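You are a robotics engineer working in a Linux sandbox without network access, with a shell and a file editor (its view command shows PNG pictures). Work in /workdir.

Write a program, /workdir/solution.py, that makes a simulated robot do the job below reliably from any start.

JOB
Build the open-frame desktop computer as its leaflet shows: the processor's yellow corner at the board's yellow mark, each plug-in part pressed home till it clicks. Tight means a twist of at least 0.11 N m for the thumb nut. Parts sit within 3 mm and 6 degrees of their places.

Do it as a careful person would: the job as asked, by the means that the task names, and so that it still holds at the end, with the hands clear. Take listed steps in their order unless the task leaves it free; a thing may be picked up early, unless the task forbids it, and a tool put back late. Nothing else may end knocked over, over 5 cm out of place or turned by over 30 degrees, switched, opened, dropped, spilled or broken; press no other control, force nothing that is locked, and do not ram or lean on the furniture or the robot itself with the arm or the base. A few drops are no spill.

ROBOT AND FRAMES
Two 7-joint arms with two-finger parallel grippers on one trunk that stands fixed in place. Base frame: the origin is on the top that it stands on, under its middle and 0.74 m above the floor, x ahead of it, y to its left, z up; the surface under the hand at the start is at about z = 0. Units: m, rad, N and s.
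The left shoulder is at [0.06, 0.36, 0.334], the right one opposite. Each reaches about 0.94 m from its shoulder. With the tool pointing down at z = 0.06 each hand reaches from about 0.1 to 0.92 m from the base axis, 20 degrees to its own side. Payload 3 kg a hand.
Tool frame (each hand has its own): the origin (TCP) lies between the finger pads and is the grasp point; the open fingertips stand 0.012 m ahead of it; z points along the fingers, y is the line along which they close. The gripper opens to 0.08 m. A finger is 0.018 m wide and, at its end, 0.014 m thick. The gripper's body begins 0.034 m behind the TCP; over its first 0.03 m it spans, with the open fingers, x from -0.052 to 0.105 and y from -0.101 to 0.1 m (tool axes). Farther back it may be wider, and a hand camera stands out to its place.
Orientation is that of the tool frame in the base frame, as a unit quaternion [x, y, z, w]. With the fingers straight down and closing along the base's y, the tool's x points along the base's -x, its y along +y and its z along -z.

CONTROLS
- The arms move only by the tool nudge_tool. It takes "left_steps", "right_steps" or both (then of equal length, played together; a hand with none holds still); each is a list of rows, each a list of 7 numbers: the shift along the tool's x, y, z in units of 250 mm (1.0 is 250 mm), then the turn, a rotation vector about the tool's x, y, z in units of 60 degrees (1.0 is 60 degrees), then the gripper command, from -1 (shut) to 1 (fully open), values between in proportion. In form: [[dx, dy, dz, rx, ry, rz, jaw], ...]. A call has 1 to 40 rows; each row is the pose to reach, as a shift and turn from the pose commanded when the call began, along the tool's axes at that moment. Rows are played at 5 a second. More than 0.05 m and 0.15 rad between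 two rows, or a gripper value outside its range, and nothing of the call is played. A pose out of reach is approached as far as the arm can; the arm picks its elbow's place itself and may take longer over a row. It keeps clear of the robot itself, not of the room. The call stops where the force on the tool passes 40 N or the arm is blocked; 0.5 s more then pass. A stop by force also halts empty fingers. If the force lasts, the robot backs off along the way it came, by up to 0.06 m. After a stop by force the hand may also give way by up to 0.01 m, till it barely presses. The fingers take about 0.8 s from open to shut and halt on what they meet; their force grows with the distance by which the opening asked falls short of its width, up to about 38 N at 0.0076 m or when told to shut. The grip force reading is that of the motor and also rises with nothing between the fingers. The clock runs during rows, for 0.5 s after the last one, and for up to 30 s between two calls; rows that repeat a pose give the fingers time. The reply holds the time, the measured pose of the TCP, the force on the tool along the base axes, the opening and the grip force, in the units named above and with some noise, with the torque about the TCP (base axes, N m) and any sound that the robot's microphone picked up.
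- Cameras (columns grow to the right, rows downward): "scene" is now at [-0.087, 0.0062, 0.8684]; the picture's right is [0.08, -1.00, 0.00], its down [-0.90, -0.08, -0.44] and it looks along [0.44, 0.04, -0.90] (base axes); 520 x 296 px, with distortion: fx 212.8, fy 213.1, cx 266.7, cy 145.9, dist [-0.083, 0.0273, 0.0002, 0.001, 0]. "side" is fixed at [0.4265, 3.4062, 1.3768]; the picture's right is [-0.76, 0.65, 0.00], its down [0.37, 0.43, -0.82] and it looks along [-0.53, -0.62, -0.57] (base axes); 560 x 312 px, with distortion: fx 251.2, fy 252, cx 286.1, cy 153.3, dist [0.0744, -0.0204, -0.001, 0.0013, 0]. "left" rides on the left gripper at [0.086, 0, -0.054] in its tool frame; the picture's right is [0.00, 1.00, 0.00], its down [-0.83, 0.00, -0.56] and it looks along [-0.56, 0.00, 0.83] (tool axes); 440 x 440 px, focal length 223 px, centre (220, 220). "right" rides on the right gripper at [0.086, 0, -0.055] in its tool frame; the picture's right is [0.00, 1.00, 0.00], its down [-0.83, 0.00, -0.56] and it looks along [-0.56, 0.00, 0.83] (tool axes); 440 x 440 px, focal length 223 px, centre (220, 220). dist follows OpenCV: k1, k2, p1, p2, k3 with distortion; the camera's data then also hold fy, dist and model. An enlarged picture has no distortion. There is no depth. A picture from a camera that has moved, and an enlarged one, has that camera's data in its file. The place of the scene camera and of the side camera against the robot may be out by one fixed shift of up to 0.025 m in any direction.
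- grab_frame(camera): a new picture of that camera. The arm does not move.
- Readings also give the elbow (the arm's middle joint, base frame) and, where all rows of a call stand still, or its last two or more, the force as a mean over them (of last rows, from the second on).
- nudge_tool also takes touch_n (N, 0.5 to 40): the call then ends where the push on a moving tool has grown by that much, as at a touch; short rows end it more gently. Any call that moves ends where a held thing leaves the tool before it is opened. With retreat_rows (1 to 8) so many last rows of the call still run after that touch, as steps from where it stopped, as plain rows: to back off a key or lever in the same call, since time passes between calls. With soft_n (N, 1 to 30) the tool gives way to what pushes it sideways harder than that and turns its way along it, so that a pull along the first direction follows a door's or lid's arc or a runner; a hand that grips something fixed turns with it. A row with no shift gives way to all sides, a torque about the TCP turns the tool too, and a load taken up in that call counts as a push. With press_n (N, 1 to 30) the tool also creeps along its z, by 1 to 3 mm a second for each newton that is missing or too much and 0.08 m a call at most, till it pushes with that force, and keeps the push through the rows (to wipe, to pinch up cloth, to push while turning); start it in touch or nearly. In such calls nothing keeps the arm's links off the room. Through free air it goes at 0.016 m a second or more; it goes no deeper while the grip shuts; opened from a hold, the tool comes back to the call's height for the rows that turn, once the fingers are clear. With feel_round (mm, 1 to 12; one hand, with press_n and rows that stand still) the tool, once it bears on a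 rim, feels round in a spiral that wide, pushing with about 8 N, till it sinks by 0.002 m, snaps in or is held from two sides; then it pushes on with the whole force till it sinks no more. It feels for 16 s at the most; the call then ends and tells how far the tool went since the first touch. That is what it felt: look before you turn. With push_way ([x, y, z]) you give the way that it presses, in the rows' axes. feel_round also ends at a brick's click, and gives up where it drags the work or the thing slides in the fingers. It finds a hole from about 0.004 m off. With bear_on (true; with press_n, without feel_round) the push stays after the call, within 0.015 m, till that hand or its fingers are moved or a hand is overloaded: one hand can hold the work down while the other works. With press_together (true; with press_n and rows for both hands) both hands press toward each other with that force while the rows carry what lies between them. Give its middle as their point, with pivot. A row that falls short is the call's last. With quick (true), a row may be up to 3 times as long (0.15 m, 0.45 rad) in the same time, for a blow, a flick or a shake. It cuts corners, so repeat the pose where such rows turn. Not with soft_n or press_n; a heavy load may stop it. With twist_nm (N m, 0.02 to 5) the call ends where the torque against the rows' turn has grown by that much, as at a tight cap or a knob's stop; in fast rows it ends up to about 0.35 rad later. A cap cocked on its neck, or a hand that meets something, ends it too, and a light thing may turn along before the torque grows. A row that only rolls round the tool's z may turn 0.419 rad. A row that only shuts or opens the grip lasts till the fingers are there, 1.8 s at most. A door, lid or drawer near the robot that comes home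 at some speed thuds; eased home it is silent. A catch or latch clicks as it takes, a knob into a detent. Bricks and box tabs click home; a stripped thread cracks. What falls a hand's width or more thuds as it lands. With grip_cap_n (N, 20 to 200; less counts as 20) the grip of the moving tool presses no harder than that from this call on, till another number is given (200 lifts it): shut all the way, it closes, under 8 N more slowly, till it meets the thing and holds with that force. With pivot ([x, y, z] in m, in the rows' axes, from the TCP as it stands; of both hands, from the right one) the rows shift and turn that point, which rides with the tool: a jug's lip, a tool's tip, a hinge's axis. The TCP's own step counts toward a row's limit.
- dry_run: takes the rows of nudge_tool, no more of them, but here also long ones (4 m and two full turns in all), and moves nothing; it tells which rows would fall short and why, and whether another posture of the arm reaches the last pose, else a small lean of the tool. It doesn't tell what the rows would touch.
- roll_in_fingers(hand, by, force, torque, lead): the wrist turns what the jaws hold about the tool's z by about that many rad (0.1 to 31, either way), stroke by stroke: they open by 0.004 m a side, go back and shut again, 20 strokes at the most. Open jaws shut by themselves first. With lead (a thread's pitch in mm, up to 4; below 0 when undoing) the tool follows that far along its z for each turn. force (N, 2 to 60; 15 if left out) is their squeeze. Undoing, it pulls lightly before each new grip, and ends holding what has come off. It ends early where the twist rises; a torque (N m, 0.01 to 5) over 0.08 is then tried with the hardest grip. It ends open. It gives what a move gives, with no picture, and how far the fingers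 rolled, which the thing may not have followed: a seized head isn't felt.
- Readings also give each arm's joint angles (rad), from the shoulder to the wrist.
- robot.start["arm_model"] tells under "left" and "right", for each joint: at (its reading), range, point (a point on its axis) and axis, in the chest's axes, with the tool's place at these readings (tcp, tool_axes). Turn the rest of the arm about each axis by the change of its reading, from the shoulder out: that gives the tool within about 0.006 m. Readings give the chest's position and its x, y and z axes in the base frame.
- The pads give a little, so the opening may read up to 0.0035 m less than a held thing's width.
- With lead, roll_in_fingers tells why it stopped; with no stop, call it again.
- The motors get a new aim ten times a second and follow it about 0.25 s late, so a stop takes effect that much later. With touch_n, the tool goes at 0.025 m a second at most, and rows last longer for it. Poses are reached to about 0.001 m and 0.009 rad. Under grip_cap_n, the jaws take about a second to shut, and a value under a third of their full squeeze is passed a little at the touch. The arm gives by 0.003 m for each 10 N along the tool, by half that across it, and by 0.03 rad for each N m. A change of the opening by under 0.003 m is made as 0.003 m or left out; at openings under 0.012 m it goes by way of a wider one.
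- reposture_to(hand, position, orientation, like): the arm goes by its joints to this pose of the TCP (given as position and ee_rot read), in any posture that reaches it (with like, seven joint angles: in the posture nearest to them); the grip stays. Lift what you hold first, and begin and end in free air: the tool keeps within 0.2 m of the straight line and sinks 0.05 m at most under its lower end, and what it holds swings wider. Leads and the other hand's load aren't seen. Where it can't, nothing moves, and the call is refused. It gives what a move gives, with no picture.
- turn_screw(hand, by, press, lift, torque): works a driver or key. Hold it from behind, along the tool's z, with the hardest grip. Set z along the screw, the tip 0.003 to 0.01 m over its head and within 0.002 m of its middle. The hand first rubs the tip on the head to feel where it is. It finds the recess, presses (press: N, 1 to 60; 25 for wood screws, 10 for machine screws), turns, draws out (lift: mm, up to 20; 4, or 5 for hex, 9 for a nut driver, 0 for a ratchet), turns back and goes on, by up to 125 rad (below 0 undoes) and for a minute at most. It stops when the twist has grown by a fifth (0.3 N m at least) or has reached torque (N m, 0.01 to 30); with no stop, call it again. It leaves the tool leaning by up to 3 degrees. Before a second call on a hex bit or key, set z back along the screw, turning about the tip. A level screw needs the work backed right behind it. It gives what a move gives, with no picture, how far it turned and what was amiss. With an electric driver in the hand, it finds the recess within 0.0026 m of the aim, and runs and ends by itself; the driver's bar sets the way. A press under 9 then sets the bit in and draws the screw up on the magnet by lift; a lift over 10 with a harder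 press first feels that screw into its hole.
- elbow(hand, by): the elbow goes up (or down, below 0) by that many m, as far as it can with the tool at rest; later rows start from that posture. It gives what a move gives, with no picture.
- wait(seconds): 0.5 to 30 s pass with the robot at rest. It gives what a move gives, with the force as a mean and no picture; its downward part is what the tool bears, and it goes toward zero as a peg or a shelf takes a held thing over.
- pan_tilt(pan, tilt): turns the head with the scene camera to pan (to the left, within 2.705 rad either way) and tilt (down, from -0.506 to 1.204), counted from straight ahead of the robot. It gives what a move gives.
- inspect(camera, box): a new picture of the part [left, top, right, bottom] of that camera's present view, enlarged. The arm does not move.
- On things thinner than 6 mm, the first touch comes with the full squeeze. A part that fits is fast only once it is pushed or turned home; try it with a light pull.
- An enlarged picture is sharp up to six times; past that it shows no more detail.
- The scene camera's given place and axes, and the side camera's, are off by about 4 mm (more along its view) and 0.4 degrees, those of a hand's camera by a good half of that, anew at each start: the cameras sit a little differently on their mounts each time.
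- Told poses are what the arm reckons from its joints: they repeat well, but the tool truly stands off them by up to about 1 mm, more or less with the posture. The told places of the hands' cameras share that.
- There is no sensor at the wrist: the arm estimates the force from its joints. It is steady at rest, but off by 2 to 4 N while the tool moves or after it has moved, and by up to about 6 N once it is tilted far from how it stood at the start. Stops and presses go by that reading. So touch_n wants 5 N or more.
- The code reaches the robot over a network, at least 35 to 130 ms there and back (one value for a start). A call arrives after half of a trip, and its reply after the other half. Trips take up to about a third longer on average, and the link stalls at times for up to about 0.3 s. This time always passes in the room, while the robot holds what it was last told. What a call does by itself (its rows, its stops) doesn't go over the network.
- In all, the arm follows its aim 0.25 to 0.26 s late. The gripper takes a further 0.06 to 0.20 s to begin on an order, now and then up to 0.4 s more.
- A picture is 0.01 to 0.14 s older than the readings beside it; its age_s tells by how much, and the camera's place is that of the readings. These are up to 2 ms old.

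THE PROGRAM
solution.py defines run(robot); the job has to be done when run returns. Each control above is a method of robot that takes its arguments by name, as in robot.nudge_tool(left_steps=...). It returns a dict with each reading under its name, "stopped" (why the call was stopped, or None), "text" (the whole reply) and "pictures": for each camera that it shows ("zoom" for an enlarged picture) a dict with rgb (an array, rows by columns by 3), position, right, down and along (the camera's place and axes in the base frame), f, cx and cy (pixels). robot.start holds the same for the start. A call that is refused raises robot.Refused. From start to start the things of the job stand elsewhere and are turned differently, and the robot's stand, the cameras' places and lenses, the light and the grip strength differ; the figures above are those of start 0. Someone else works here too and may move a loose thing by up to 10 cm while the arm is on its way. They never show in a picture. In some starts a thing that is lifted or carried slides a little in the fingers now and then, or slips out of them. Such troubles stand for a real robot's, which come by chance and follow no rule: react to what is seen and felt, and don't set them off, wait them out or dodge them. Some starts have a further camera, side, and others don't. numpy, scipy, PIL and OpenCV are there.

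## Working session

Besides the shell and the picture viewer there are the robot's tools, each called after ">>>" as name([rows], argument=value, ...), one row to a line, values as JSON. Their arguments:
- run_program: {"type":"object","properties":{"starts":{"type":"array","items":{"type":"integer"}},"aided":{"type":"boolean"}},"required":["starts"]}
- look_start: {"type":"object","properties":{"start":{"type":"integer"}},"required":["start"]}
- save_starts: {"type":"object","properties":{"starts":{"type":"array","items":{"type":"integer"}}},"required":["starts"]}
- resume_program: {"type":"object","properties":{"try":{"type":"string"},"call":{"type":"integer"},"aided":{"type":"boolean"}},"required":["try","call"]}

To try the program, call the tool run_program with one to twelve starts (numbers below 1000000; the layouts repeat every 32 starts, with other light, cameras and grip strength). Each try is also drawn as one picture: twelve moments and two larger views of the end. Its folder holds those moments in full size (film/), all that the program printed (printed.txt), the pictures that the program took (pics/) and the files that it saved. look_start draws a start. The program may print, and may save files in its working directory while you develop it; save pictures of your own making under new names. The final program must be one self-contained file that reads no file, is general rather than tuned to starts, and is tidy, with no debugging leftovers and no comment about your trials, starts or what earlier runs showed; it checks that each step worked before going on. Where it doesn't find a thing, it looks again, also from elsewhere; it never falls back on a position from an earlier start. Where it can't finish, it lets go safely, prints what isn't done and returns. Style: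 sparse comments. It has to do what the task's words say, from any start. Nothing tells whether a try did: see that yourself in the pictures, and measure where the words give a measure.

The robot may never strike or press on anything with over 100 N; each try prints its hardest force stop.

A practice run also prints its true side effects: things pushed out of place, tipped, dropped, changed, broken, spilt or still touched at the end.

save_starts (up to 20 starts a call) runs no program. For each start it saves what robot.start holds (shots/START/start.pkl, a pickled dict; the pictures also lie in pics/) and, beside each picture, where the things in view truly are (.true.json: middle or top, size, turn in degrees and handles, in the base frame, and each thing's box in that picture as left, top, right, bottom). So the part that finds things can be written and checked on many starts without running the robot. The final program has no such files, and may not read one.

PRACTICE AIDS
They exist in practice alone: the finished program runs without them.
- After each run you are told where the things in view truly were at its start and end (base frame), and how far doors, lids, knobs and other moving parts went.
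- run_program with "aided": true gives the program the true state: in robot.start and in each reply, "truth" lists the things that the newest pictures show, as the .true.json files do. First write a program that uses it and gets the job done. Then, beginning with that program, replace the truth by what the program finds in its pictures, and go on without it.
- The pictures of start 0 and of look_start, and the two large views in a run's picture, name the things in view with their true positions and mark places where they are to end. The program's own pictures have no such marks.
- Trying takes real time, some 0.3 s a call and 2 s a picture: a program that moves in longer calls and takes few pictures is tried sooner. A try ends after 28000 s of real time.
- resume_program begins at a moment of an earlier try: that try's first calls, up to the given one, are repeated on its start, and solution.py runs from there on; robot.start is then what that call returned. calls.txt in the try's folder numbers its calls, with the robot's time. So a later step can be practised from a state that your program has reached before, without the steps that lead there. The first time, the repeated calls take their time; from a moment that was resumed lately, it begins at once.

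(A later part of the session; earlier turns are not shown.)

```bash
cd /workdir && grep -n "CHECK\|checkpoint" runs/053_start131/log.txt | head; grep -v "^push\|^ *rivals" runs/053_start131/log.txt | sed -n 250,480p | cut -c1-200
```

```text
24:== checkpoint survey call 52 t 52.7 real 102
89:== checkpoint 19 call 151 t 213.9 real 256
105:== checkpoint 18 call 191 t 259.3 real 290
121:== checkpoint 17 call 227 t 300.9 real 318
153:== checkpoint 16 call 297 t 391.5 real 387
168:== checkpoint 15 call 334 t 441.6 real 427
235:== checkpoint 14 call 602 t 995.8 real 831
278:== checkpoint 13 call 731 t 1255.2 real 1017
lowered 0 0 0.5,-0.5,3.9,0.2,0.1,0.3 0.8
arc [((0, 0), np.int64(-18), np.int64(64)), ((4, 0), np.int64(-28), np.int64(68)), ((0, 0), np.int64(-18), np.int64(64))] (np.int64(-56), np.int64(56)) 367.4,130.7,45.3,180.0,0.0,23.1
  nut seen 0.72 -0.2,0.2,-0.4
  nut seen 0.69 0.1,-0.1,-1.6
strokes 256.0 1.11
  nut seen 0.7 0.0,0.0,-2.1
strokes 512.0 1.69
  nut seen 0.71 0.1,-0.1,-2.6
strokes 768.0 2.12
  nut seen 0.69 0.2,-0.2,-3.1
strokes 1024.0 2.65
  nut seen 0.73 0.1,-0.1,-3.5
strokes 1280.0 3.04
  nut seen 0.71 -0.0,0.1,-4.2
strokes 1536.0 3.71
#684 nudge_tool {'twist_nm': 0.25479999999999997} z 45.3 F 0.2,0.5,-0.9 Mz -0.02 w 14.6 
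#689 nudge_tool {'twist_nm': 0.25479999999999997} z 45.0 F -0.7,-0.2,0.5 Mz -0.01 w 14.0 
#694 nudge_tool {'twist_nm': 0.25479999999999997} z 45.0 F 0.6,-1.7,0.2 Mz 0.09 w 14.6 
#699 nudge_tool {'twist_nm': 0.25479999999999997} z 44.6 F -0.4,-1.0,1.0 Mz 0.03 w 14.0 
#704 nudge_tool {'twist_nm': 0.25479999999999997} z 45.0 F -0.1,-0.6,1.6 Mz 0.1 w 14.0 
#709 nudge_tool {'twist_nm': 0.25479999999999997} z 44.7 F -0.5,0.5,-0.3 Mz -0.09 w 14.0 stopped in row 8 (left hand): the torque grew by the amount asked; the commanded pose is now the measured one
#714 nudge_tool {'twist_nm': 0.25479999999999997} z 45.3 F -0.8,-1.6,0.6 Mz 0.1 w 14.0 stopped in row 11 (left hand): the torque grew by the amount asked; the commanded pose is now the measured one
#719 nudge_tool {'twist_nm': 0.25479999999999997} z 45.2 F -1.7,0.6,0.8 Mz 0.03 w 14.0 stopped in row 3 (left hand): the torque grew by the amount asked; the commanded pose is now the measured one
  nut seen 0.73 -0.1,0.1,-4.3
  nut seen 0.73 -0.0,0.1,-4.6
tighten .....XXX 0.21
  nut seen 0.73 -0.0,0.0,-4.5
nut end 4.03 3.85 N 36.4 t 1252.6
== checkpoint 13 call 731 t 1255.2 real 1017
pinches 12.9,9.4,5.7,17.1
excess inf 5 rough 7.36
plan thumb nut 7.36 right grip 0.6,-10.1,15.3,178.8,35.8,-87.8 depth 12.15 open 24.9 49.1,239.8,15.3,178.8,35.8,-87.8 None
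locate thumb nut 0.65 0.1 48.6,251.3,-1.5,0.1,0.0,0.0 moved 0.1,1.4,-1.5,0.1,0.0,0.0
locate thumb nut 0.75 0.22 48.8,250.0,-0.1,0.1,-0.0,0.0 moved 0.2,-1.3,1.4,0.0,-0.0,0.0
room 0.48
#745 nudge_tool {'touch_n': 7} z 15.7 F 2.2,0.7,1.3 Mz 0.11 w 24.9 stopped in row 8 (right hand): TOUCH (on line)
width 13.7 for 15.9 N 35.9 -0.2,-0.1,-1.2
PUT DOWN thumb nut
#752 reposture_to {} z 157.7 F 0.0,1.2,0.9 Mz -0.08 w 0.0 heard: thud | stopped (right hand): the held thing left the tool; the commanded pose is now the measured one
LOST thumb nut 455.9,200.6,140.5,-6.0,5.6,-78.9
leads thumb nut 13.2,527.2,250.6,7.5,76.6 0.0,566.5,63.2,55.5,100.4 0.0,567.3,202.6,51.9,113.1
    option 1.2 0.79 1.36 0 530.8,248.0,7.2,91.2,-37.3,-117.2
    option 1.2 0.77 1.4 0.06 530.8,248.0,7.2,90.0,-31.0,-115.8
    option 1.2 0.78 1.35 0 530.8,248.0,7.2,-91.8,-60.9,65.1
    option 1.2 0.77 1.4 0.06 530.8,248.0,7.2,-90.0,-54.1,64.3
    option 1.2 0.78 1.35 0 530.8,247.9,7.2,91.5,48.3,-115.2
    option 1.2 0.77 1.4 0.06 530.8,248.0,7.1,90.0,49.6,-115.8
    option 1.2 0.45 1.02 0 530.2,248.4,10.1,130.1,-25.8,-134.1
    option 1.2 0.77 1.38 0.04 530.7,248.0,7.1,-87.8,-77.6,62.2
FOUND thumb nut 1.4 530.8,248.0,7.2,90.0,-31.0,-115.8 526.3,250.2,7.2
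pinches 1.7,1.7,1.9,1.8,1.8,1.7,1.7,1.8,1.9,1.8,1.7,1.8,1.9,1.8,2.7,1.7,1.8,2.0,1.9,2.3,3.4,2.9,1.7,1.7
excess inf 11 rough 5.83
plan thumb nut 5.83 left grip 3.6,-6.1,1.9,5.5,84.1,126.5 depth 18.93 open 24.96 523.5,251.6,14.3,-180.0,5.9,153.6 None
locate thumb nut 0.78 0.12 521.4,251.8,5.9,-90.1,-31.0,-116.8 moved -0.4,-0.6,-1.3,0.0,0.1,-1.0
locate thumb nut 0.62 0.15 521.3,252.1,6.7,-90.3,-31.0,-116.4 moved -0.1,0.3,0.8,0.1,0.1,0.3
room 1.81
#784 nudge_tool {'touch_n': 7} z 16.5 F -1.0,0.6,1.3 Mz 0.08 w 24.6 stopped in row 10 (left hand): TOUCH (on line)
width 13.7 for 15.96 N 35.8 -0.2,0.5,-3.0
PUT DOWN thumb nut
#791 nudge_tool {'touch_n': 6} z 16.8 F -0.7,-0.6,0.7 Mz 0.04 w 13.7 stopped in row 9 (left hand): TOUCH (on line)
LOST thumb nut 455.4,202.5,6.6,-90.2,-31.0,-116.6
    option 1.2 0.72 1.27 0 456.3,202.6,7.0,89.9,38.6,62.5
    option 1.2 0.71 1.32 0.06 456.3,202.6,7.1,90.0,41.5,62.3
    option 1.2 0.72 1.27 0 456.3,202.6,7.1,90.0,-46.7,62.3
    option 1.2 0.71 1.32 0.06 456.3,202.6,7.1,90.0,-47.4,62.2
    option 1.2 0.72 1.27 0 465.1,198.0,7.1,-90.0,43.3,62.2
    option 1.2 0.72 1.33 0.06 465.1,198.0,7.1,-90.0,42.0,62.3
    option 1.13 0.49 1.03 0 463.9,197.8,10.1,-137.9,23.9,25.0
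    option 1.2 0.71 1.3 0.04 456.3,202.6,7.1,-90.1,-31.4,-117.8
FOUND thumb nut 1.33 465.1,198.0,7.1,-90.0,42.0,62.3 460.7,200.3,7.1
pinches 1.2,1.2,1.2,1.5,1.3,1.7,1.6,1.6,1.6,1.6,1.5,1.2,1.7,1.5,1.6,1.2,1.6,1.3,1.6,1.7,1.3,1.6,1.6,1.2
excess inf 17 rough 1.51
plan thumb nut 1.51 left grip -6.7,-6.8,5.0,89.9,-3.2,137.2 depth 16.38 open 19.81 460.5,199.9,16.7,179.9,0.8,-120.9 None
locate thumb nut 0.83 0.12 464.6,198.4,5.7,-90.0,42.0,62.2 moved -0.5,0.5,-1.4,-0.0,-0.0,-0.0
locate thumb nut 0.86 0.1 464.4,198.2,6.9,-89.9,42.1,62.3 moved -0.2,-0.2,1.2,0.0,0.1,-0.0
room 5.1
width 9.8 for 10.81 N 36.4 -0.2,-0.1,-0.2
PUT DOWN thumb nut
#820 nudge_tool {'touch_n': 6} z 16.1 F -1.2,-0.4,0.2 Mz 0.02 w 9.8 stopped in row 9 (left hand): TOUCH (on line)
LOST thumb nut 462.8,196.4,6.2,-89.7,41.9,32.6
    option 1.2 0.76 1.3 0 458.5,204.5,7.1,-88.4,-30.7,-150.1
    option 1.2 0.75 1.35 0.06 458.5,204.5,7.4,-90.0,-36.6,-149.4
    option 1.2 0.77 1.31 0 458.5,204.5,7.1,88.4,37.5,29.8
    option 1.2 0.75 1.35 0.06 458.5,204.5,7.4,90.0,33.2,30.5
    option 1.2 0.77 1.31 0 463.6,195.9,7.3,-91.8,48.9,29.4
    option 1.2 0.75 1.35 0.06 463.6,195.9,7.3,-90.0,46.6,30.7
    option 1.2 0.47 1.02 0 463.2,195.7,9.1,-121.9,-40.0,46.0
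    option 1.2 0.77 1.35 0.04 463.6,195.9,7.4,-91.7,43.6,29.6
FOUND thumb nut 1.35 458.5,204.5,7.4,90.0,33.2,30.5 461.0,200.2,7.4
pinches 1.2,1.2,1.5,1.5,1.5,1.7,1.7,1.4,1.6,1.5,1.5,1.7,1.3,1.5,1.2,1.4,1.5,1.5,1.5,1.6,1.3,1.5,1.6,1.5
excess inf 23 rough 1.23
plan thumb nut 1.23 left grip -5.4,8.2,5.0,-90.0,-3.5,-146.4 depth 16.11 open 19.89 461.0,200.2,17.2,-179.9,0.4,-146.0 None
locate thumb nut 0.84 0.07 457.4,204.3,8.3,90.0,33.2,29.8 moved -1.1,-0.2,0.9,-0.0,0.0,-0.6
locate thumb nut 0.86 0.13 457.6,204.3,7.4,90.0,33.2,30.0 moved 0.2,0.0,-0.9,-0.0,-0.0,0.2
room 5.94
width 9.8 for 10.89 N 35.6 -0.2,0.2,0.3
PUT DOWN thumb nut
#848 nudge_tool {'touch_n': 6} z 16.5 F -0.3,-1.9,1.1 Mz 0.01 w 9.8 stopped in row 9 (left hand): TOUCH (on line)
LOST thumb nut 460.4,205.2,7.1,89.8,33.2,-0.2
    option 1.2 0.76 1.29 0 461.2,205.4,7.3,92.2,-52.3,1.2
    option 1.2 0.74 1.33 0.06 461.2,205.4,7.1,90.0,-50.3,3.3
    option 1.2 0.76 1.29 0 461.2,205.4,7.3,91.6,34.1,3.9
    option 1.2 0.75 1.34 0.06 461.1,205.4,7.2,90.0,34.0,3.3
    option 1.2 0.76 1.29 0 461.7,195.4,7.1,87.5,58.1,-179.3
    option 1.2 0.75 1.34 0.06 461.8,195.4,7.1,90.0,60.2,-176.3
    option 1.2 0.75 1.28 0 461.7,195.4,7.1,-88.2,38.9,4.0
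    option 1.2 0.74 1.34 0.06 461.7,195.4,7.1,-90.0,40.3,3.4
    option 1.2 0.76 1.33 0.04 461.2,205.4,7.3,91.5,31.9,3.9
FOUND thumb nut 1.34 461.8,195.4,7.1,90.0,60.2,-176.3 461.4,200.4,7.1
pinches 1.2,1.2,1.5,1.6,1.5,1.7,1.7,1.7,1.6,1.6,1.2,1.6,1.6,1.6,1.5,1.2,1.2,1.6,1.2,1.6,1.2,1.6,1.7,1.8
excess inf 29 rough 1.25
plan thumb nut 1.25 left grip -8.1,5.0,5.0,90.0,-1.2,59.5 depth 16.43 open 19.31 461.1,200.4,16.7,-180.0,0.7,-177.5 None
locate thumb nut 0.84 0.09 460.6,195.0,7.9,90.0,60.2,-177.3 moved -1.1,-0.4,0.7,0.0,0.0,-1.1
locate thumb nut 0.86 0.08 460.8,195.1,7.1,90.0,60.2,-177.4 moved 0.2,0.0,-0.8,-0.0,0.0,-0.0
room 5.28
width 9.8 for 10.31 N 35.8 -0.4,0.2,-0.3
PUT DOWN thumb nut
#876 nudge_tool {'touch_n': 6} z 16.9 F 0.7,-1.4,0.7 Mz 0.06 w 9.8 stopped in row 9 (left hand): TOUCH (on line)
LOST thumb nut 460.1,195.3,7.0,89.8,60.2,-177.8
    option 1.2 0.76 1.29 0 461.5,195.6,6.7,-88.4,38.9,1.9
    option 1.2 0.76 1.35 0.06 461.5,195.6,6.8,-90.0,38.2,0.8
    option 1.2 0.76 1.29 0 461.5,195.6,6.7,87.6,56.9,178.9
    option 1.2 0.76 1.35 0.06 461.5,195.6,6.8,90.0,56.1,-179.0
    option 1.2 0.76 1.29 0 461.4,205.6,6.9,92.1,-52.0,-0.7
    option 1.2 0.76 1.35 0.06 461.4,205.6,6.8,90.0,-53.5,0.9
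    option 1.04 0.46 0.9 0 461.6,196.1,8.7,-138.0,-31.7,33.1
    option 1.2 0.77 1.34 0.04 461.5,195.6,6.7,87.5,60.7,178.6
FOUND thumb nut 1.35 461.4,205.6,6.8,90.0,-53.5,0.9 461.4,200.6,6.8
pinches 1.2,1.2,1.6,1.2,1.7,1.7,1.5,1.6,1.3,1.7,1.7,1.3,1.2,1.7,1.2,1.3,1.7,1.7,1.8,1.7,1.5,1.5,1.8,1.2
excess inf 35 rough 1.23
plan thumb nut 1.23 left grip 8.9,-6.0,5.0,90.0,-0.4,-127.0 depth 15.17 open 19.09 461.9,200.6,17.6,180.0,0.6,-179.5 None
locate thumb nut 0.86 0.1 460.6,195.0,7.4,-90.0,-53.5,0.7 moved -0.9,-0.6,0.6,-0.0,-0.0,-0.2
locate thumb nut 0.63 0.09 460.7,195.0,6.9,-90.0,-53.5,0.7 moved 0.1,-0.0,-0.5,0.0,-0.0,-0.0
room 6.0
width 9.8 for 10.09 N 36.1 -0.8,0.4,-0.2
PUT DOWN thumb nut
#904 nudge_tool {'touch_n': 6} z 17.6 F -1.6,-1.0,0.6 Mz 0.02 w 9.8 stopped in row 9 (left hand): TOUCH (on line)
LOST thumb nut 460.5,195.4,6.6,-89.9,-53.5,0.7
    option 1.2 0.73 1.26 0 461.6,195.3,7.2,89.0,-34.8,-178.2
    option 1.2 0.71 1.31 0.06 461.5,195.3,7.2,90.0,-32.3,-179.4
    option 1.2 0.73 1.26 0 461.3,205.3,7.4,91.2,47.0,2.1
    option 1.2 0.71 1.31 0.06 461.4,205.3,7.3,90.0,44.1,0.7
    option 1.2 0.73 1.27 0 461.3,205.3,7.4,-90.8,-28.3,-178.4
    option 1.2 0.72 1.31 0.06 461.5,205.3,7.2,-90.0,-34.5,-179.6
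    option 1.2 0.74 1.27 0 461.4,205.3,7.3,92.5,-74.0,-1.0
    option 1.2 0.71 1.3 0.06 461.4,205.3,7.3,90.0,-63.2,0.7
    option 1.2 0.72 1.3 0.04 461.6,195.3,7.2,-88.8,-54.3,0.4
FOUND thumb nut 1.31 461.5,205.3,7.2,-90.0,-34.5,-179.6 461.5,200.3,7.2
pinches 1.2,1.2,1.5,1.2,1.5,1.7,1.7,1.2,1.7,1.6,1.1,1.4,1.5,1.5,1.6,1.2,1.7,1.7,1.2,1.6,1.7,1.7,1.2,1.2
excess inf 41 rough 1.2
plan thumb nut 1.2 left grip 6.0,8.9,5.0,90.0,-1.6,-34.7 depth 15.21 open 19.41 461.6,200.3,18.0,-180.0,0.2,178.8 None
locate thumb nut 0.86 0.12 460.5,195.0,7.7,90.0,-34.5,-179.4 moved -1.0,-0.3,0.5,-0.0,-0.0,0.2
locate thumb nut 0.75 0.12 460.6,195.1,6.9,89.9,-34.5,-180.0 moved 0.1,0.1,-0.8,0.1,-0.0,-0.6
room 6.0
width 9.8 for 10.41 N 36.2 -0.4,0.4,-0.1
PUT DOWN thumb nut
#932 nudge_tool {'touch_n': 6} z 19.1 F -1.3,-1.6,-0.1 Mz 0.17 w 9.8 stopped in row 9 (left hand): TOUCH (on line)
LOST thumb nut 460.0,195.3,8.2,90.1,-34.6,179.8
    option 1.2 0.77 1.31 0 461.0,195.5,7.2,-89.3,40.0,-0.6
    option 1.2 0.76 1.37 0.06 461.0,195.5,7.3,-90.0,40.2,-1.0
    option 1.2 0.77 1.31 0 461.2,205.5,7.3,90.9,-50.5,-1.6
    option 1.2 0.76 1.36 0.06 461.2,205.5,7.3,90.0,-50.8,-1.0
    option 1.2 0.77 1.31 0 461.1,205.5,7.3,90.7,29.3,-0.7
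    option 1.2 0.76 1.36 0.06 461.1,205.5,7.3,90.0,31.2,-1.1
    option 1.18 0.47 0.99 0 461.3,205.0,9.2,135.3,33.7,26.0
    option 1.2 0.77 1.35 0.04 461.0,195.5,7.2,89.6,-34.4,179.0
FOUND thumb nut 1.37 461.0,195.5,7.3,-90.0,40.2,-1.0 461.1,200.5,7.3
plan thumb nut 14.07 left grip 0.0,-4.3,-2.2,-90.0,90.0,0.0 depth 15.7 open 22.0 461.0,193.3,11.6,179.8,0.0,-91.0 0.0,0.0,16.5,180.0,0.0,180.0
locate thumb nut 0.84 0.06 459.8,195.5,7.1,-90.0,0.2,-1.3 moved -1.2,-0.0,-0.1,0.0,0.0,-0.3
locate thumb nut 0.8 0.12 459.8,195.4,7.2,-90.0,0.2,-1.4 moved 0.0,-0.0,0.1,-0.0,0.0,-0.1
room 0.25
width 14.0 for 16.0 N 35.9 -0.8,-0.4,-0.4
regard thumb nut 0.73 -0.5,-0.0,-0.1,0.0 0.73 -0.2,-0.0,-0.3,0.0 
meetings 1.2,1.3,1.3,1.4,1.6,1.7,1.8,1.9,2.1,2.1,2.3,2.4,2.5,2.5,2.6,2.6,2.7,2.7,3.3,3.5,4.5,4.7,5.0,5.1,5.1,5.2,inf,inf
#961 reposture_to REFUSED it found no way there; nothing moved
regard thumb nut 0.68 -0.1,0.0,0.1,0.0 0.69 -0.2,0.0,0.1,0.0 
locate thumb nut 0.76 0.12 437.0,1.5,336.8,-48.2,-15.3,-115.7 moved 0.6,0.5,0.3,0.5,-0.5,3.2
room 6.0
meetings 0.7,0.7,1.0,1.2,1.2,1.3,1.4,1.4,1.7,1.8,2.0,2.1,2.6,2.6,2.8,2.8,2.9,3.0,3.0,3.3,3.3,3.4,3.6,4.5,4.7,4.7,5.0,6.6
regard thumb nut 0.67 0.5,-0.7,0.2,0.0 0.67 0.4,-0.7,0.2,0.0 
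locate thumb nut 0.74 0.45 442.8,4.0,336.1,-44.6,-14.0,122.5 moved 0.5,0.1,-0.2,1.5,1.1,-2.9
room 6.0
width 17.9 for 16.0 N 35.9 -0.2,-0.4,0.1
#998 nudge_tool {} z 337.8 F -3.7,-2.4,-2.9 Mz -0.19 w 16.0 heard: thud
#999 nudge_tool {} z 349.4 F -2.2,-2.2,-0.8 Mz -0.03 w 16.0 stopped in row 6 (left hand): the force on the tool passed its limit at 43 N (the readings are from after the stop) (hand on the other arm);
#1000 reposture_to REFUSED it found no way there; nothing moved
#1001 reposture_to REFUSED it found no way there; nothing moved
#1002 nudge_tool {'touch_n': 14} z 354.0 F -1.5,-2.4,-0.8 Mz -0.11 w 16.0 stopped in row 1 (left hand): TOUCH (hand on the other arm) (on line)
glide failed left 503.1,23.1,397.9,-161.1,42.9,44.5 False
#1003 reposture_to REFUSED it found no way there; nothing moved
#1004 reposture_to REFUSED it found no way there; nothing moved
#1005 reposture_to REFUSED it found no way there; nothing moved
#1006 reposture_to REFUSED it found no way there; nothing moved
glide failed left 458.9,8.9,493.3,-161.1,42.9,44.5 False
#1007 reposture_to {} z 363.9 F -2.2,-1.4,-0.2 Mz -0.18 w 19.9 stopped (left hand): the force on the tool passed its limit at 55 N (the readings are from after the stop) (hand on the other arm); the c
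glide failed left 500.9,-28.1,409.3,-161.1,42.9,44.5 False
#1008 reposture_to REFUSED it found no way there; nothing moved
#1009 reposture_to REFUSED it found no way there; nothing moved
#1010 reposture_to {} z 376.5 F -0.7,-2.5,-0.5 Mz -0.11 w 17.1 stopped (right hand): the force on the tool passed its limit at 43 N (the readings are from after the stop) (hand on the other arm); the 
#1011 reposture_to REFUSED it found no way there; nothing moved
#1012 reposture_to REFUSED it found no way there; nothing moved
#1013 reposture_to REFUSED it found no way there; nothing moved
#1014 reposture_to REFUSED it found no way there; nothing moved
#1015 reposture_to REFUSED it found no way there; nothing moved
glide failed left 463.2,22.3,516.5,-154.4,36.5,54.7 False
#1016 reposture_to REFUSED it found no way there; nothing moved
#1017 reposture_to REFUSED it found no way there; nothing moved
#1018 reposture_to REFUSED it found no way there; nothing moved
#1019 reposture_to REFUSED it found no way there; nothing moved
#1020 reposture_to REFUSED it found no way there; nothing moved
#1021 reposture_to REFUSED it found no way there; nothing moved
#1022 reposture_to REFUSED it found no way there; nothing moved
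#1023 reposture_to REFUSED it found no way there; nothing moved
#1024 reposture_to REFUSED it found no way there; nothing moved
#1025 reposture_to REFUSED it found no way there; nothing moved
#1026 reposture_to REFUSED it found no way there; nothing moved
#1027 reposture_to REFUSED it found no way there; nothing moved
#1028 reposture_to REFUSED it found no way there; nothing moved
glide failed left 463.2,22.3,516.5,-154.4,36.5,54.7 False
#1029 reposture_to REFUSED it found no way there; nothing moved
#1030 reposture_to REFUSED it found no way there; nothing moved
#1031 reposture_to REFUSED it found no way there; nothing moved
#1032 reposture_to REFUSED it found no way there; nothing moved
#1033 reposture_to REFUSED it found no way there; nothing moved
#1034 reposture_to REFUSED it found no way there; nothing moved
#1035 reposture_to REFUSED it found no way there; nothing moved
#1036 reposture_to REFUSED it found no way there; nothing moved
go failed left 260.0,360.0,480.0,180.0,0.0,180.0 False
#1037 reposture_to REFUSED it found no way there; nothing moved
#1038 reposture_to REFUSED it found no way there; nothing moved
#1039 reposture_to REFUSED it found no way there; nothing moved
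```

View /workdir/runs/053_start131/film.png

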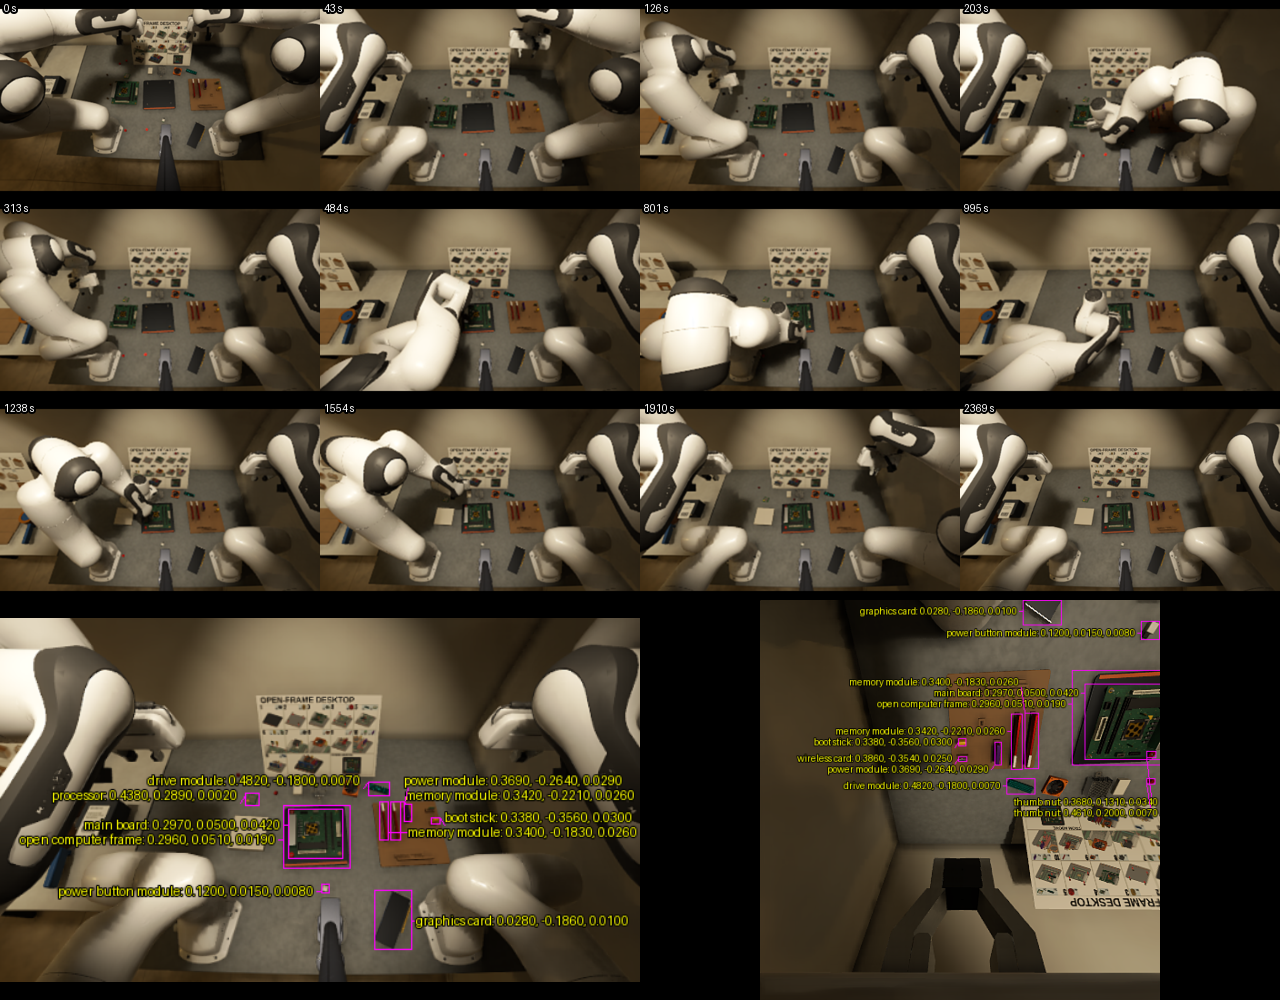

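```bash
cd /workdir && cat dev/p6_grip.py
```

```text
# ---------------------------------------------------------------- choosing a grip

DOWN = np.array([0, 0, -1.0])
NUT_OPENING = 19.5
PAD_FACE = np.array([(x, 0, z) for x in np.arange(-8.5, 9) for z in np.arange(-9.875, 12, 0.25)])


class Seat:
    """Where a part belongs on its `base`. It meets the base `mouth` above there; it may be let go `stands` above."""

    def __init__(self, part, base, place, mouth, stands=0.0):
        self.part, self.base, self.local, self.mouth, self.stands = part, base, pose(*place), mouth, stands
        self.clicks = part not in (SPACER, BOARD, NUT, PROCESSOR, PAD)

    @property
    def T(self):
        return self.base.T @ self.local


class Grip:
    """The tool's pose in the part's frame; the fingertips reach `depth` past the face that they come from."""

    def __init__(self, T, width, depth=0.0, cost=0.0, rough=False):
        self.T, self.width, self.depth, self.cost, self.rough = T, width, depth, cost, rough


@functools.lru_cache(None)
def grips(part, way, tilts=(0,)):
    """Grips that come along `way`, one of the part's axes; the best come first."""
    way, found = np.array(way), []
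    down = np.abs(way).argmax()
    for across, sign, whole in itertools.product({0, 1, 2} - {down}, (1, -1), (False, True)):
        body = part.body.copy()
        if whole:
            body[across] = part.shape.points[:, across].min(), part.shape.points[:, across].max()
        size, middle = body[:, 1] - body[:, 0], body.mean(1)
        repeated = down == 2 and (part.turns != 1 and sign < 0 or part.turns in (0, 4) and across == 0)
        repeated |= whole and (way[2] < 0 or np.abs(body - part.body).max() < 2)
        if size[across] > 68 or repeated or (part is BUTTON and across == 2):
            continue
        T = np.eye(4)
        T[:3, 1], T[:3, 2] = sign * np.eye(3)[across], way
        T[:3, 0] = np.cross(T[:3, 1], T[:3, 2])
        length = size[3 - down - across]
        least = 14 if part is CARD and way[2] < 0 else 0  # held by its rounded edge alone, the card may roll
        depths = {min(d, size[down] - 0.3) for d in (3.3, 4.5, 5.5, 6.5, 8, 11, 14, 18, 22) if d >= least}
        offsets = np.linspace(-1, 1, 11) * max(length / 2 - 9, length / 2 + 4 if length < 45 else 0)
        if part.turns == 0 and across != 2:
            depths, offsets = (depths, [0]) if down == 2 else ([size[down] - 0.3], offsets)
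        pads = [grid((8, 0, 9), 1) + (0, side * (size[across] / 2 - 0.8), 3) for side in (-1, 1)]
        for depth, offset, tilt in itertools.product(depths, offsets, tilts):
            G = T.copy()
            G[:3, 3] = middle + way * (depth - size[down] / 2) + offset * T[:3, 0]
            G = G @ pose(ry=tilt) @ pose(z=-12)
            overlap, under = min(1, (length / 2 + 9 - abs(offset)) / min(18, length)), apply(G, PAD_FACE)
            area = ((under > body[:, 0]) & (under < body[:, 1])).all(1).mean() * 18 * 22
            cost = (16 * min(18, length) / (area + 1) + 2 * (1 - overlap) + abs(offset) / 20 + abs(tilt) / 12
                    + size[across] / 100)
            if (cost < 16 and clearance(finger_shape(round(size[across]) + 2), G, [(part.shape, pose())]) > 0
                    and (not whole or all(part.shape.distance(apply(G, pad)).min() < 0 for pad in pads))):
                found.append(Grip(G, size[across], depth, cost + whole))
    return sorted(found, key=lambda grip: grip.cost)


def equals(part, T):
    """The poses that leave the part looking as it does at T."""
    return [T @ pose(rz=turn) for turn in np.arange(0, 360, 360 / (part.turns or 36))]


def room_for(tool, opening, things):
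    """How far the hand keeps off the things, the bench and the zone that the robot guards round its arms' feet."""
    hand = hand_shape(round(2 * opening) / 2)
    palm = apply(tool, hand.samples[hand.samples[:, 2] < -33, :3])[:, :2] - SHOULDERS[int(tool[1, 3] < 0)]
    room = min(norm(palm, axis=1).min() - 103, 0.8 + apply(tool, hand.points)[:, 2].min())
    return room if room < 0 else min(room, clearance(hand, tool, things))


def hidden(tool, things):
    """Does anything stand between the hand's camera and its fingertips?"""
    eye = (tool @ MOUNT)[:3, 3]
    sight = apply(tool, (0, 0, 8)) - eye
    return any(shape.cast(apply(inv(T), eye), unit(sight)[None] @ T[:3, :3])[0][0] < norm(sight) - 3
               for shape, T in things)


def tightness(room):
    return np.inf if room < 0.3 else 1.5 / (room + 0.3)


def awkward(tool):
    return 0.1 * (1 + tool[0, 0])


def loosened(width):
    return max(12.0, width + 4)


def screwing(tool, seat):
    return hand_down(*seat.T[:2, 3], seat.T[2, 3] + 16.5, yaw_of(tool) + 180)


def nut_hold(aside, lean):
    """Leans the hand about its fingertips and sets the pads' middle aside from the nut's."""
    return pose(aside, 0, 12, ry=lean) @ pose(z=-12)


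class Plan:
    """`arm` takes the thing with `grip`; with a `second` grip it then hands it to the other arm."""

    def __init__(self, cost=np.inf, arm=None, grip=None, opening=None, tool=None, second=None):
        self.cost, self.arm, self.grip, self.opening, self.tool, self.second = cost, arm, grip, opening, tool, second


class Planner:
    """Weighs grips on one thing; `slack` is how much tighter than planned a seat may turn out."""

    def __init__(self, bench, thing, slack=0.0, without=()):
        self.bench, self.thing, self.slack = bench, thing, slack
        self.efforts, self.rooms, self.known_seconds = {}, {}, {}
        self.things = bench.standing(thing, *without) + bench.walls()[:2]

    def effort(self, arm, T):
        key = arm, tuple(np.round(T[:3, 3] / 30)), tuple(np.round(T[:3, :3].ravel() * 3))
        if key not in self.efforts:
            space = Space(arm.chain, self.bench.room, [], ())
            self.efforts[key] = 0.4 * arm.posture(T, space, False, abs(T[2, 2]) < 0.8)[0]
        return self.efforts[key] + self.refusals(arm, T)

    def refusals(self, arm, T):
        return sum(2 * near(S, T, 15, 181) + 7 * near(S, T, 6, 20) for other, S in self.bench.refused if other is arm)

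    def taking(self, tool, grip):
        """The cost of taking the thing with the tool there, and how far to open for it."""
        options = []
        for extra in 16, 10, 6:
            opening = max(12, min(80, grip.width + extra))
            room = room_for(tool, opening, self.things)
            options.append((tightness(room) + 4 / extra, opening))
            if room > 3:
                break
        cost, opening = min(options)
        return cost + (np.isfinite(cost) and hidden(tool, self.things)), opening

    def setting(self, tool, grip, seat):
        """The cost of setting the thing down with the tool there, and how far above its seat to let go."""
        if seat.part is NUT:
            upright = screwing(tool, seat)
            room = room_for(shifted(tool, z=4), 20, self.things)
            cost = tightness(room + self.slack) + 4 * hidden(upright, self.things)
            return cost + (np.isfinite(cost) and 60 / (np.ptp(self.arc(upright)) + 1)), 0.0
        options = [(np.inf, 0.0)]
        for rise in np.unique(np.linspace(0, seat.stands, 3)):
            above = shifted(tool, z=rise)
            room = min(room_for(above, opening, self.things) for opening in (grip.width, loosened(grip.width)))
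            cost = tightness(room if room > 0.3 else min(0.3, room + self.slack))
            options.append((cost + (0.7 + rise / 3 if rise else 0), rise))
            if room > 2:
                break
        return min(options)

    def arc(self, tool, hold=(0, 0)):
        """How far the hand can roll either way round a nut."""
        def free(angle):
            key = round(yaw_of(tool @ pose(rz=angle)) / 2), hold
            if key not in self.rooms:
                self.rooms[key] = room_for(tool @ pose(rz=angle) @ nut_hold(*hold), NUT_OPENING, self.things)
            return self.rooms[key] > 0.5
        return np.array([way * len(list(itertools.takewhile(free, way * np.arange(1, 25)))) for way in (-2, 2)])

    def endings(self, grip, seat):
        return [(*self.setting(T @ grip.T, grip, seat), T @ grip.T) for T in equals(seat.part, seat.T)]

    def easiest(self, arm, options):
        """Of (cost, extra, tool) options, the best once the arm's effort is counted."""
        best = np.inf, None, None
        for cost, extra, tool in sorted(options, key=lambda option: option[0] + awkward(option[2])):
            if cost + awkward(tool) >= best[0]:
                break
            best = min(best, (cost + awkward(tool) + self.effort(arm, tool), extra, tool), key=lambda option: option[0])
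        return best

    def direct(self, seat):
        """One hand takes the thing from above and sets it in."""
        part, best = self.thing.part, Plan()
        for grip in grips(part, tuple(DOWN), (0, -15, 15)) if self.thing.T[2, 2] > 0.7 else ():
            if grip.cost + 0.7 >= best.cost:
                break
            ends = self.endings(grip, seat)
            if grip.cost + min(end[0] for end in ends) + 0.4 >= best.cost:
                continue
            starts = [(*self.taking(T @ grip.T, grip), T @ grip.T) for T in equals(part, self.thing.T)]
            for arm in self.bench.arms:
                start, end = self.easiest(arm, starts), self.easiest(arm, ends)
                if grip.cost + start[0] + end[0] < best.cost:
                    best = Plan(grip.cost + start[0] + end[0], arm, grip, *start[1:])
        return best

    def seconds(self, seat, arm):
        """The best few grips with which that arm can set the thing in, each with its cost."""
        if arm not in self.known_seconds:
            found = []
            for grip in grips(seat.part, tuple(DOWN)):
                if found and grip.cost > found[0][0] + 1.2:
                    break
                cost = grip.cost + self.easiest(arm, self.endings(grip, seat))[0]
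                found = sorted(found + [(cost, grip)], key=lambda pair: pair[0])
            self.known_seconds[arm] = [(cost, grip) for cost, grip in found[:30] if np.isfinite(cost)]
        return self.known_seconds[arm]

    def least(self, seat, *arms):
        """What it costs to set the thing in with the best of these arms, wherever it is taken from."""
        return min([cost for arm in arms for cost, _ in self.seconds(seat, arm)], default=np.inf)

    def relayed(self, seat):
        """One hand takes the thing as it lies and hands it to the other."""
        part, best = self.thing.part, Plan()
        for arm in self.bench.arms:
            seconds = self.seconds(seat, arm.other)
            for T in equals(part, self.thing.T) if seconds else ():
                way = np.round(DOWN @ T[:3, :3] * 0.62)
                if DOWN @ T[:3, :3] @ way < (0.8 if part.turns else 0.99):
                    continue
                for grip in grips(part, tuple(way), (0, -15, 15, -30, 30)):
                    if grip.cost + seconds[0][0] + 0.8 >= best.cost:
                        break
                    cost, opening = self.taking(T @ grip.T, grip)
                    cost += grip.cost
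                    for more, second in seconds:
                        if cost + more >= best.cost:
                            break
                        total = cost + more + tightness(between(grip, second))
                        if total < best.cost and total + self.effort(arm, T @ grip.T) < best.cost:
                            best = Plan(total + self.effort(arm, T @ grip.T), arm, grip, opening, T @ grip.T, second)
        return best

    def pinch(self, v):
        """Judges a pinch of yaw, lean, roll and shift from the thing's middle: (cost, (grip, opening), tool)."""
        thing = self.thing
        tool = hand_down(*thing.middle, *v[:2]) @ pose(rx=v[2]) @ pose(v[3], 0, v[5])
        P = apply(inv(tool) @ thing.T, thing.part.shape.samples[:, :3])
        P = P[(np.abs(P[:, 0]) < 9) & (P[:, 2] < 12)]
        if len(P) < 4 or P[:, 2].min() < -26 or not 3 < np.ptp(P[:, 1]) < 72:
            return np.inf, None, None
        width, middle = np.ptp(P[:, 1]), (P[:, 1].max() + P[:, 1].min()) / 2
        ends = [P[side * (P[:, 1] - middle) > width / 2 - 0.5] for side in (-1, 1)]
        hold = min(np.minimum(9 - np.abs(end[:, 0]), 12 - end[:, 2]).max() for end in ends)
        aside = np.sign(v[4]) * np.clip(abs(v[4]) - 25, 0, 38 - width / 2)
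        tool, opening = tool @ pose(y=middle + aside), np.clip(width + 2 * abs(aside) + 9, 12, 80)
        skew = 1 - np.abs(tool[:3, 1] @ thing.T[:3, :3]).max() if thing.part.turns else 0
        cost = 8 / (hold + 0.01) + 20 * skew + (np.abs(v[1:4]) / (40, 15, 40)).sum() + (abs(middle) + abs(aside)) / 6
        if cost < 25:
            wrist = np.array([apply(tool, (0, 0, -back)) for back in (130, 190, 250, 310)])
            free = np.min([ball_distance(wrist, STAND) - 20] + [box_distance(wrist, *b) for b in self.bench.room]) - 55
            room = min(room_for(tool, jaw, self.things) for jaw in np.linspace(opening, width, 2 + int(abs(aside) / 6)))
            own = clearance(finger_shape(round(width) + 3), tool @ pose(y=-aside), [(thing.part.shape, thing.T)])
            room = min(room, own) if own < 0.3 else room
            cost += min(tightness(room), 30 - room) + max(0, 10 - free) / 5
        else:
            cost += 60
        return cost, (Grip(inv(thing.T) @ tool, width, 18 - P[:, 2].min(), rough=True), opening), tool

    def rough(self):
        """Any pinch by which the thing can be carried to a roomier place."""
        rng, reach = np.random.default_rng(len(self.bench.refused)), self.thing.part.radius
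        low, high = np.array([(-180, -35, -25, -reach - 6, -60, -reach / 2 - 12), (180, 60, 25, reach + 6, 60, 6)])
        seeds = rng.uniform(low, high, (2500, 6))
        seeds[:, 1:3] *= rng.random((2500, 2)) < (0.7, 0.3)
        options = []
        for v in sorted(seeds, key=lambda v: self.pinch(v)[0])[:24]:
            best = self.pinch(v)
            for spread in 0.97 ** np.arange(70):
                step = rng.normal(size=6) * spread * (12, 12, 8, 5, 15, 3) * (rng.random(6) < 0.5)
                trial = self.pinch(v + step)
                v, best = (v + step, trial) if trial[0] < best[0] else (v, best)
            options += [best] * int(best[0] < 30)
        log('pinches', np.array([option[0] for option in options]))  #dbg
        (cost, extra, tool), arm = min(((self.easiest(arm, options), arm) for arm in self.bench.arms),
                                       key=lambda pair: pair[0][0])
        return Plan() if tool is None else Plan(cost, arm, *extra, tool)

    def pushers(self, lane, far):
        """Poses, as (cost, None, tool), from which shut fingers can push the thing that far along the lane's x."""
        points = apply(inv(lane) @ self.thing.T, self.thing.part.shape.samples[:, :3])
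        for aside, turn, lean in itertools.product(range(-24, 25, 6), range(0, 360, 90), (0, -20, 20)):
            ahead = points[np.abs(points[:, 1] - aside) < 7]
            rear = ahead[ahead[:, 0] < ahead[:, 0].min(initial=999) + 4]
            for deep in (9, 6, 3.5) if len(rear) else ():
                tip = apply(lane, (rear[:, 0].min() - 24, aside, rear[:, 2].max() - deep + abs(lean) / 7))
                tool = hand_down(*tip, yaw_of(lane) + turn, lean) @ pose(z=-12)
                room = min(room_for(shifted(tool, *d * lane[:3, 0]), 0, self.things) for d in range(0, far + 11, 10))
                if room > 0.3:
                    yield tightness(room) + 9 / deep + abs(aside) / 12 + abs(lean) / 20, None, tool

    def shove(self):
        """The push that slides the thing to where it is easiest to pinch: the arm, its first pose and its shift."""
        thing, shape, options = self.thing, self.thing.part.shape, []
        raised = shifted(thing.T, z=3)
        least = min(0.0, clearance(shape, raised, self.things)) - 0.5
        for turn in range(0, 360, 45):
            lane = pose(*thing.middle[:2], rz=yaw_of(thing.T[:, [shape.half.argmax()]]) + turn)
            free = [clearance(shape, shifted(raised, *d * lane[:3, 0]), self.things) > least for d in range(10, 61, 10)]
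            far = 10 * (free + [False]).index(False)
            pushers = list(self.pushers(lane, far)) if far >= 20 else []
            (cost, _, tool), arm = min(((self.easiest(arm, pushers), arm) for arm in self.bench.arms),
                                       key=lambda pair: pair[0][0])
            log('  shove', turn, far, len(pushers), cost)  #dbg
            if tool is not None:
                after = Planner(self.bench, Thing(thing.part, shifted(thing.T, *far * lane[:3, 0])), without=[thing])
                options.append((cost + min(after.rough().cost, 30 - far / 10), arm, tool, (far + 10) * lane[:3, 0]))
        log('shoves', np.array([option[0] for option in options]))  #dbg
        return min(options, key=lambda option: option[0], default=(0, None, None, None))[1:]


def between(first, second):
    """The room between two hands that hold one part."""
    least = 6.0
    for a, b in (first.width, second.width + 10), (loosened(first.width) + 2, second.width):
        least = min(least, clearance(hand_shape(round(a)), first.T, [(hand_shape(round(b)), second.T)]))
        if least < 0.3:
            break
    return least
```

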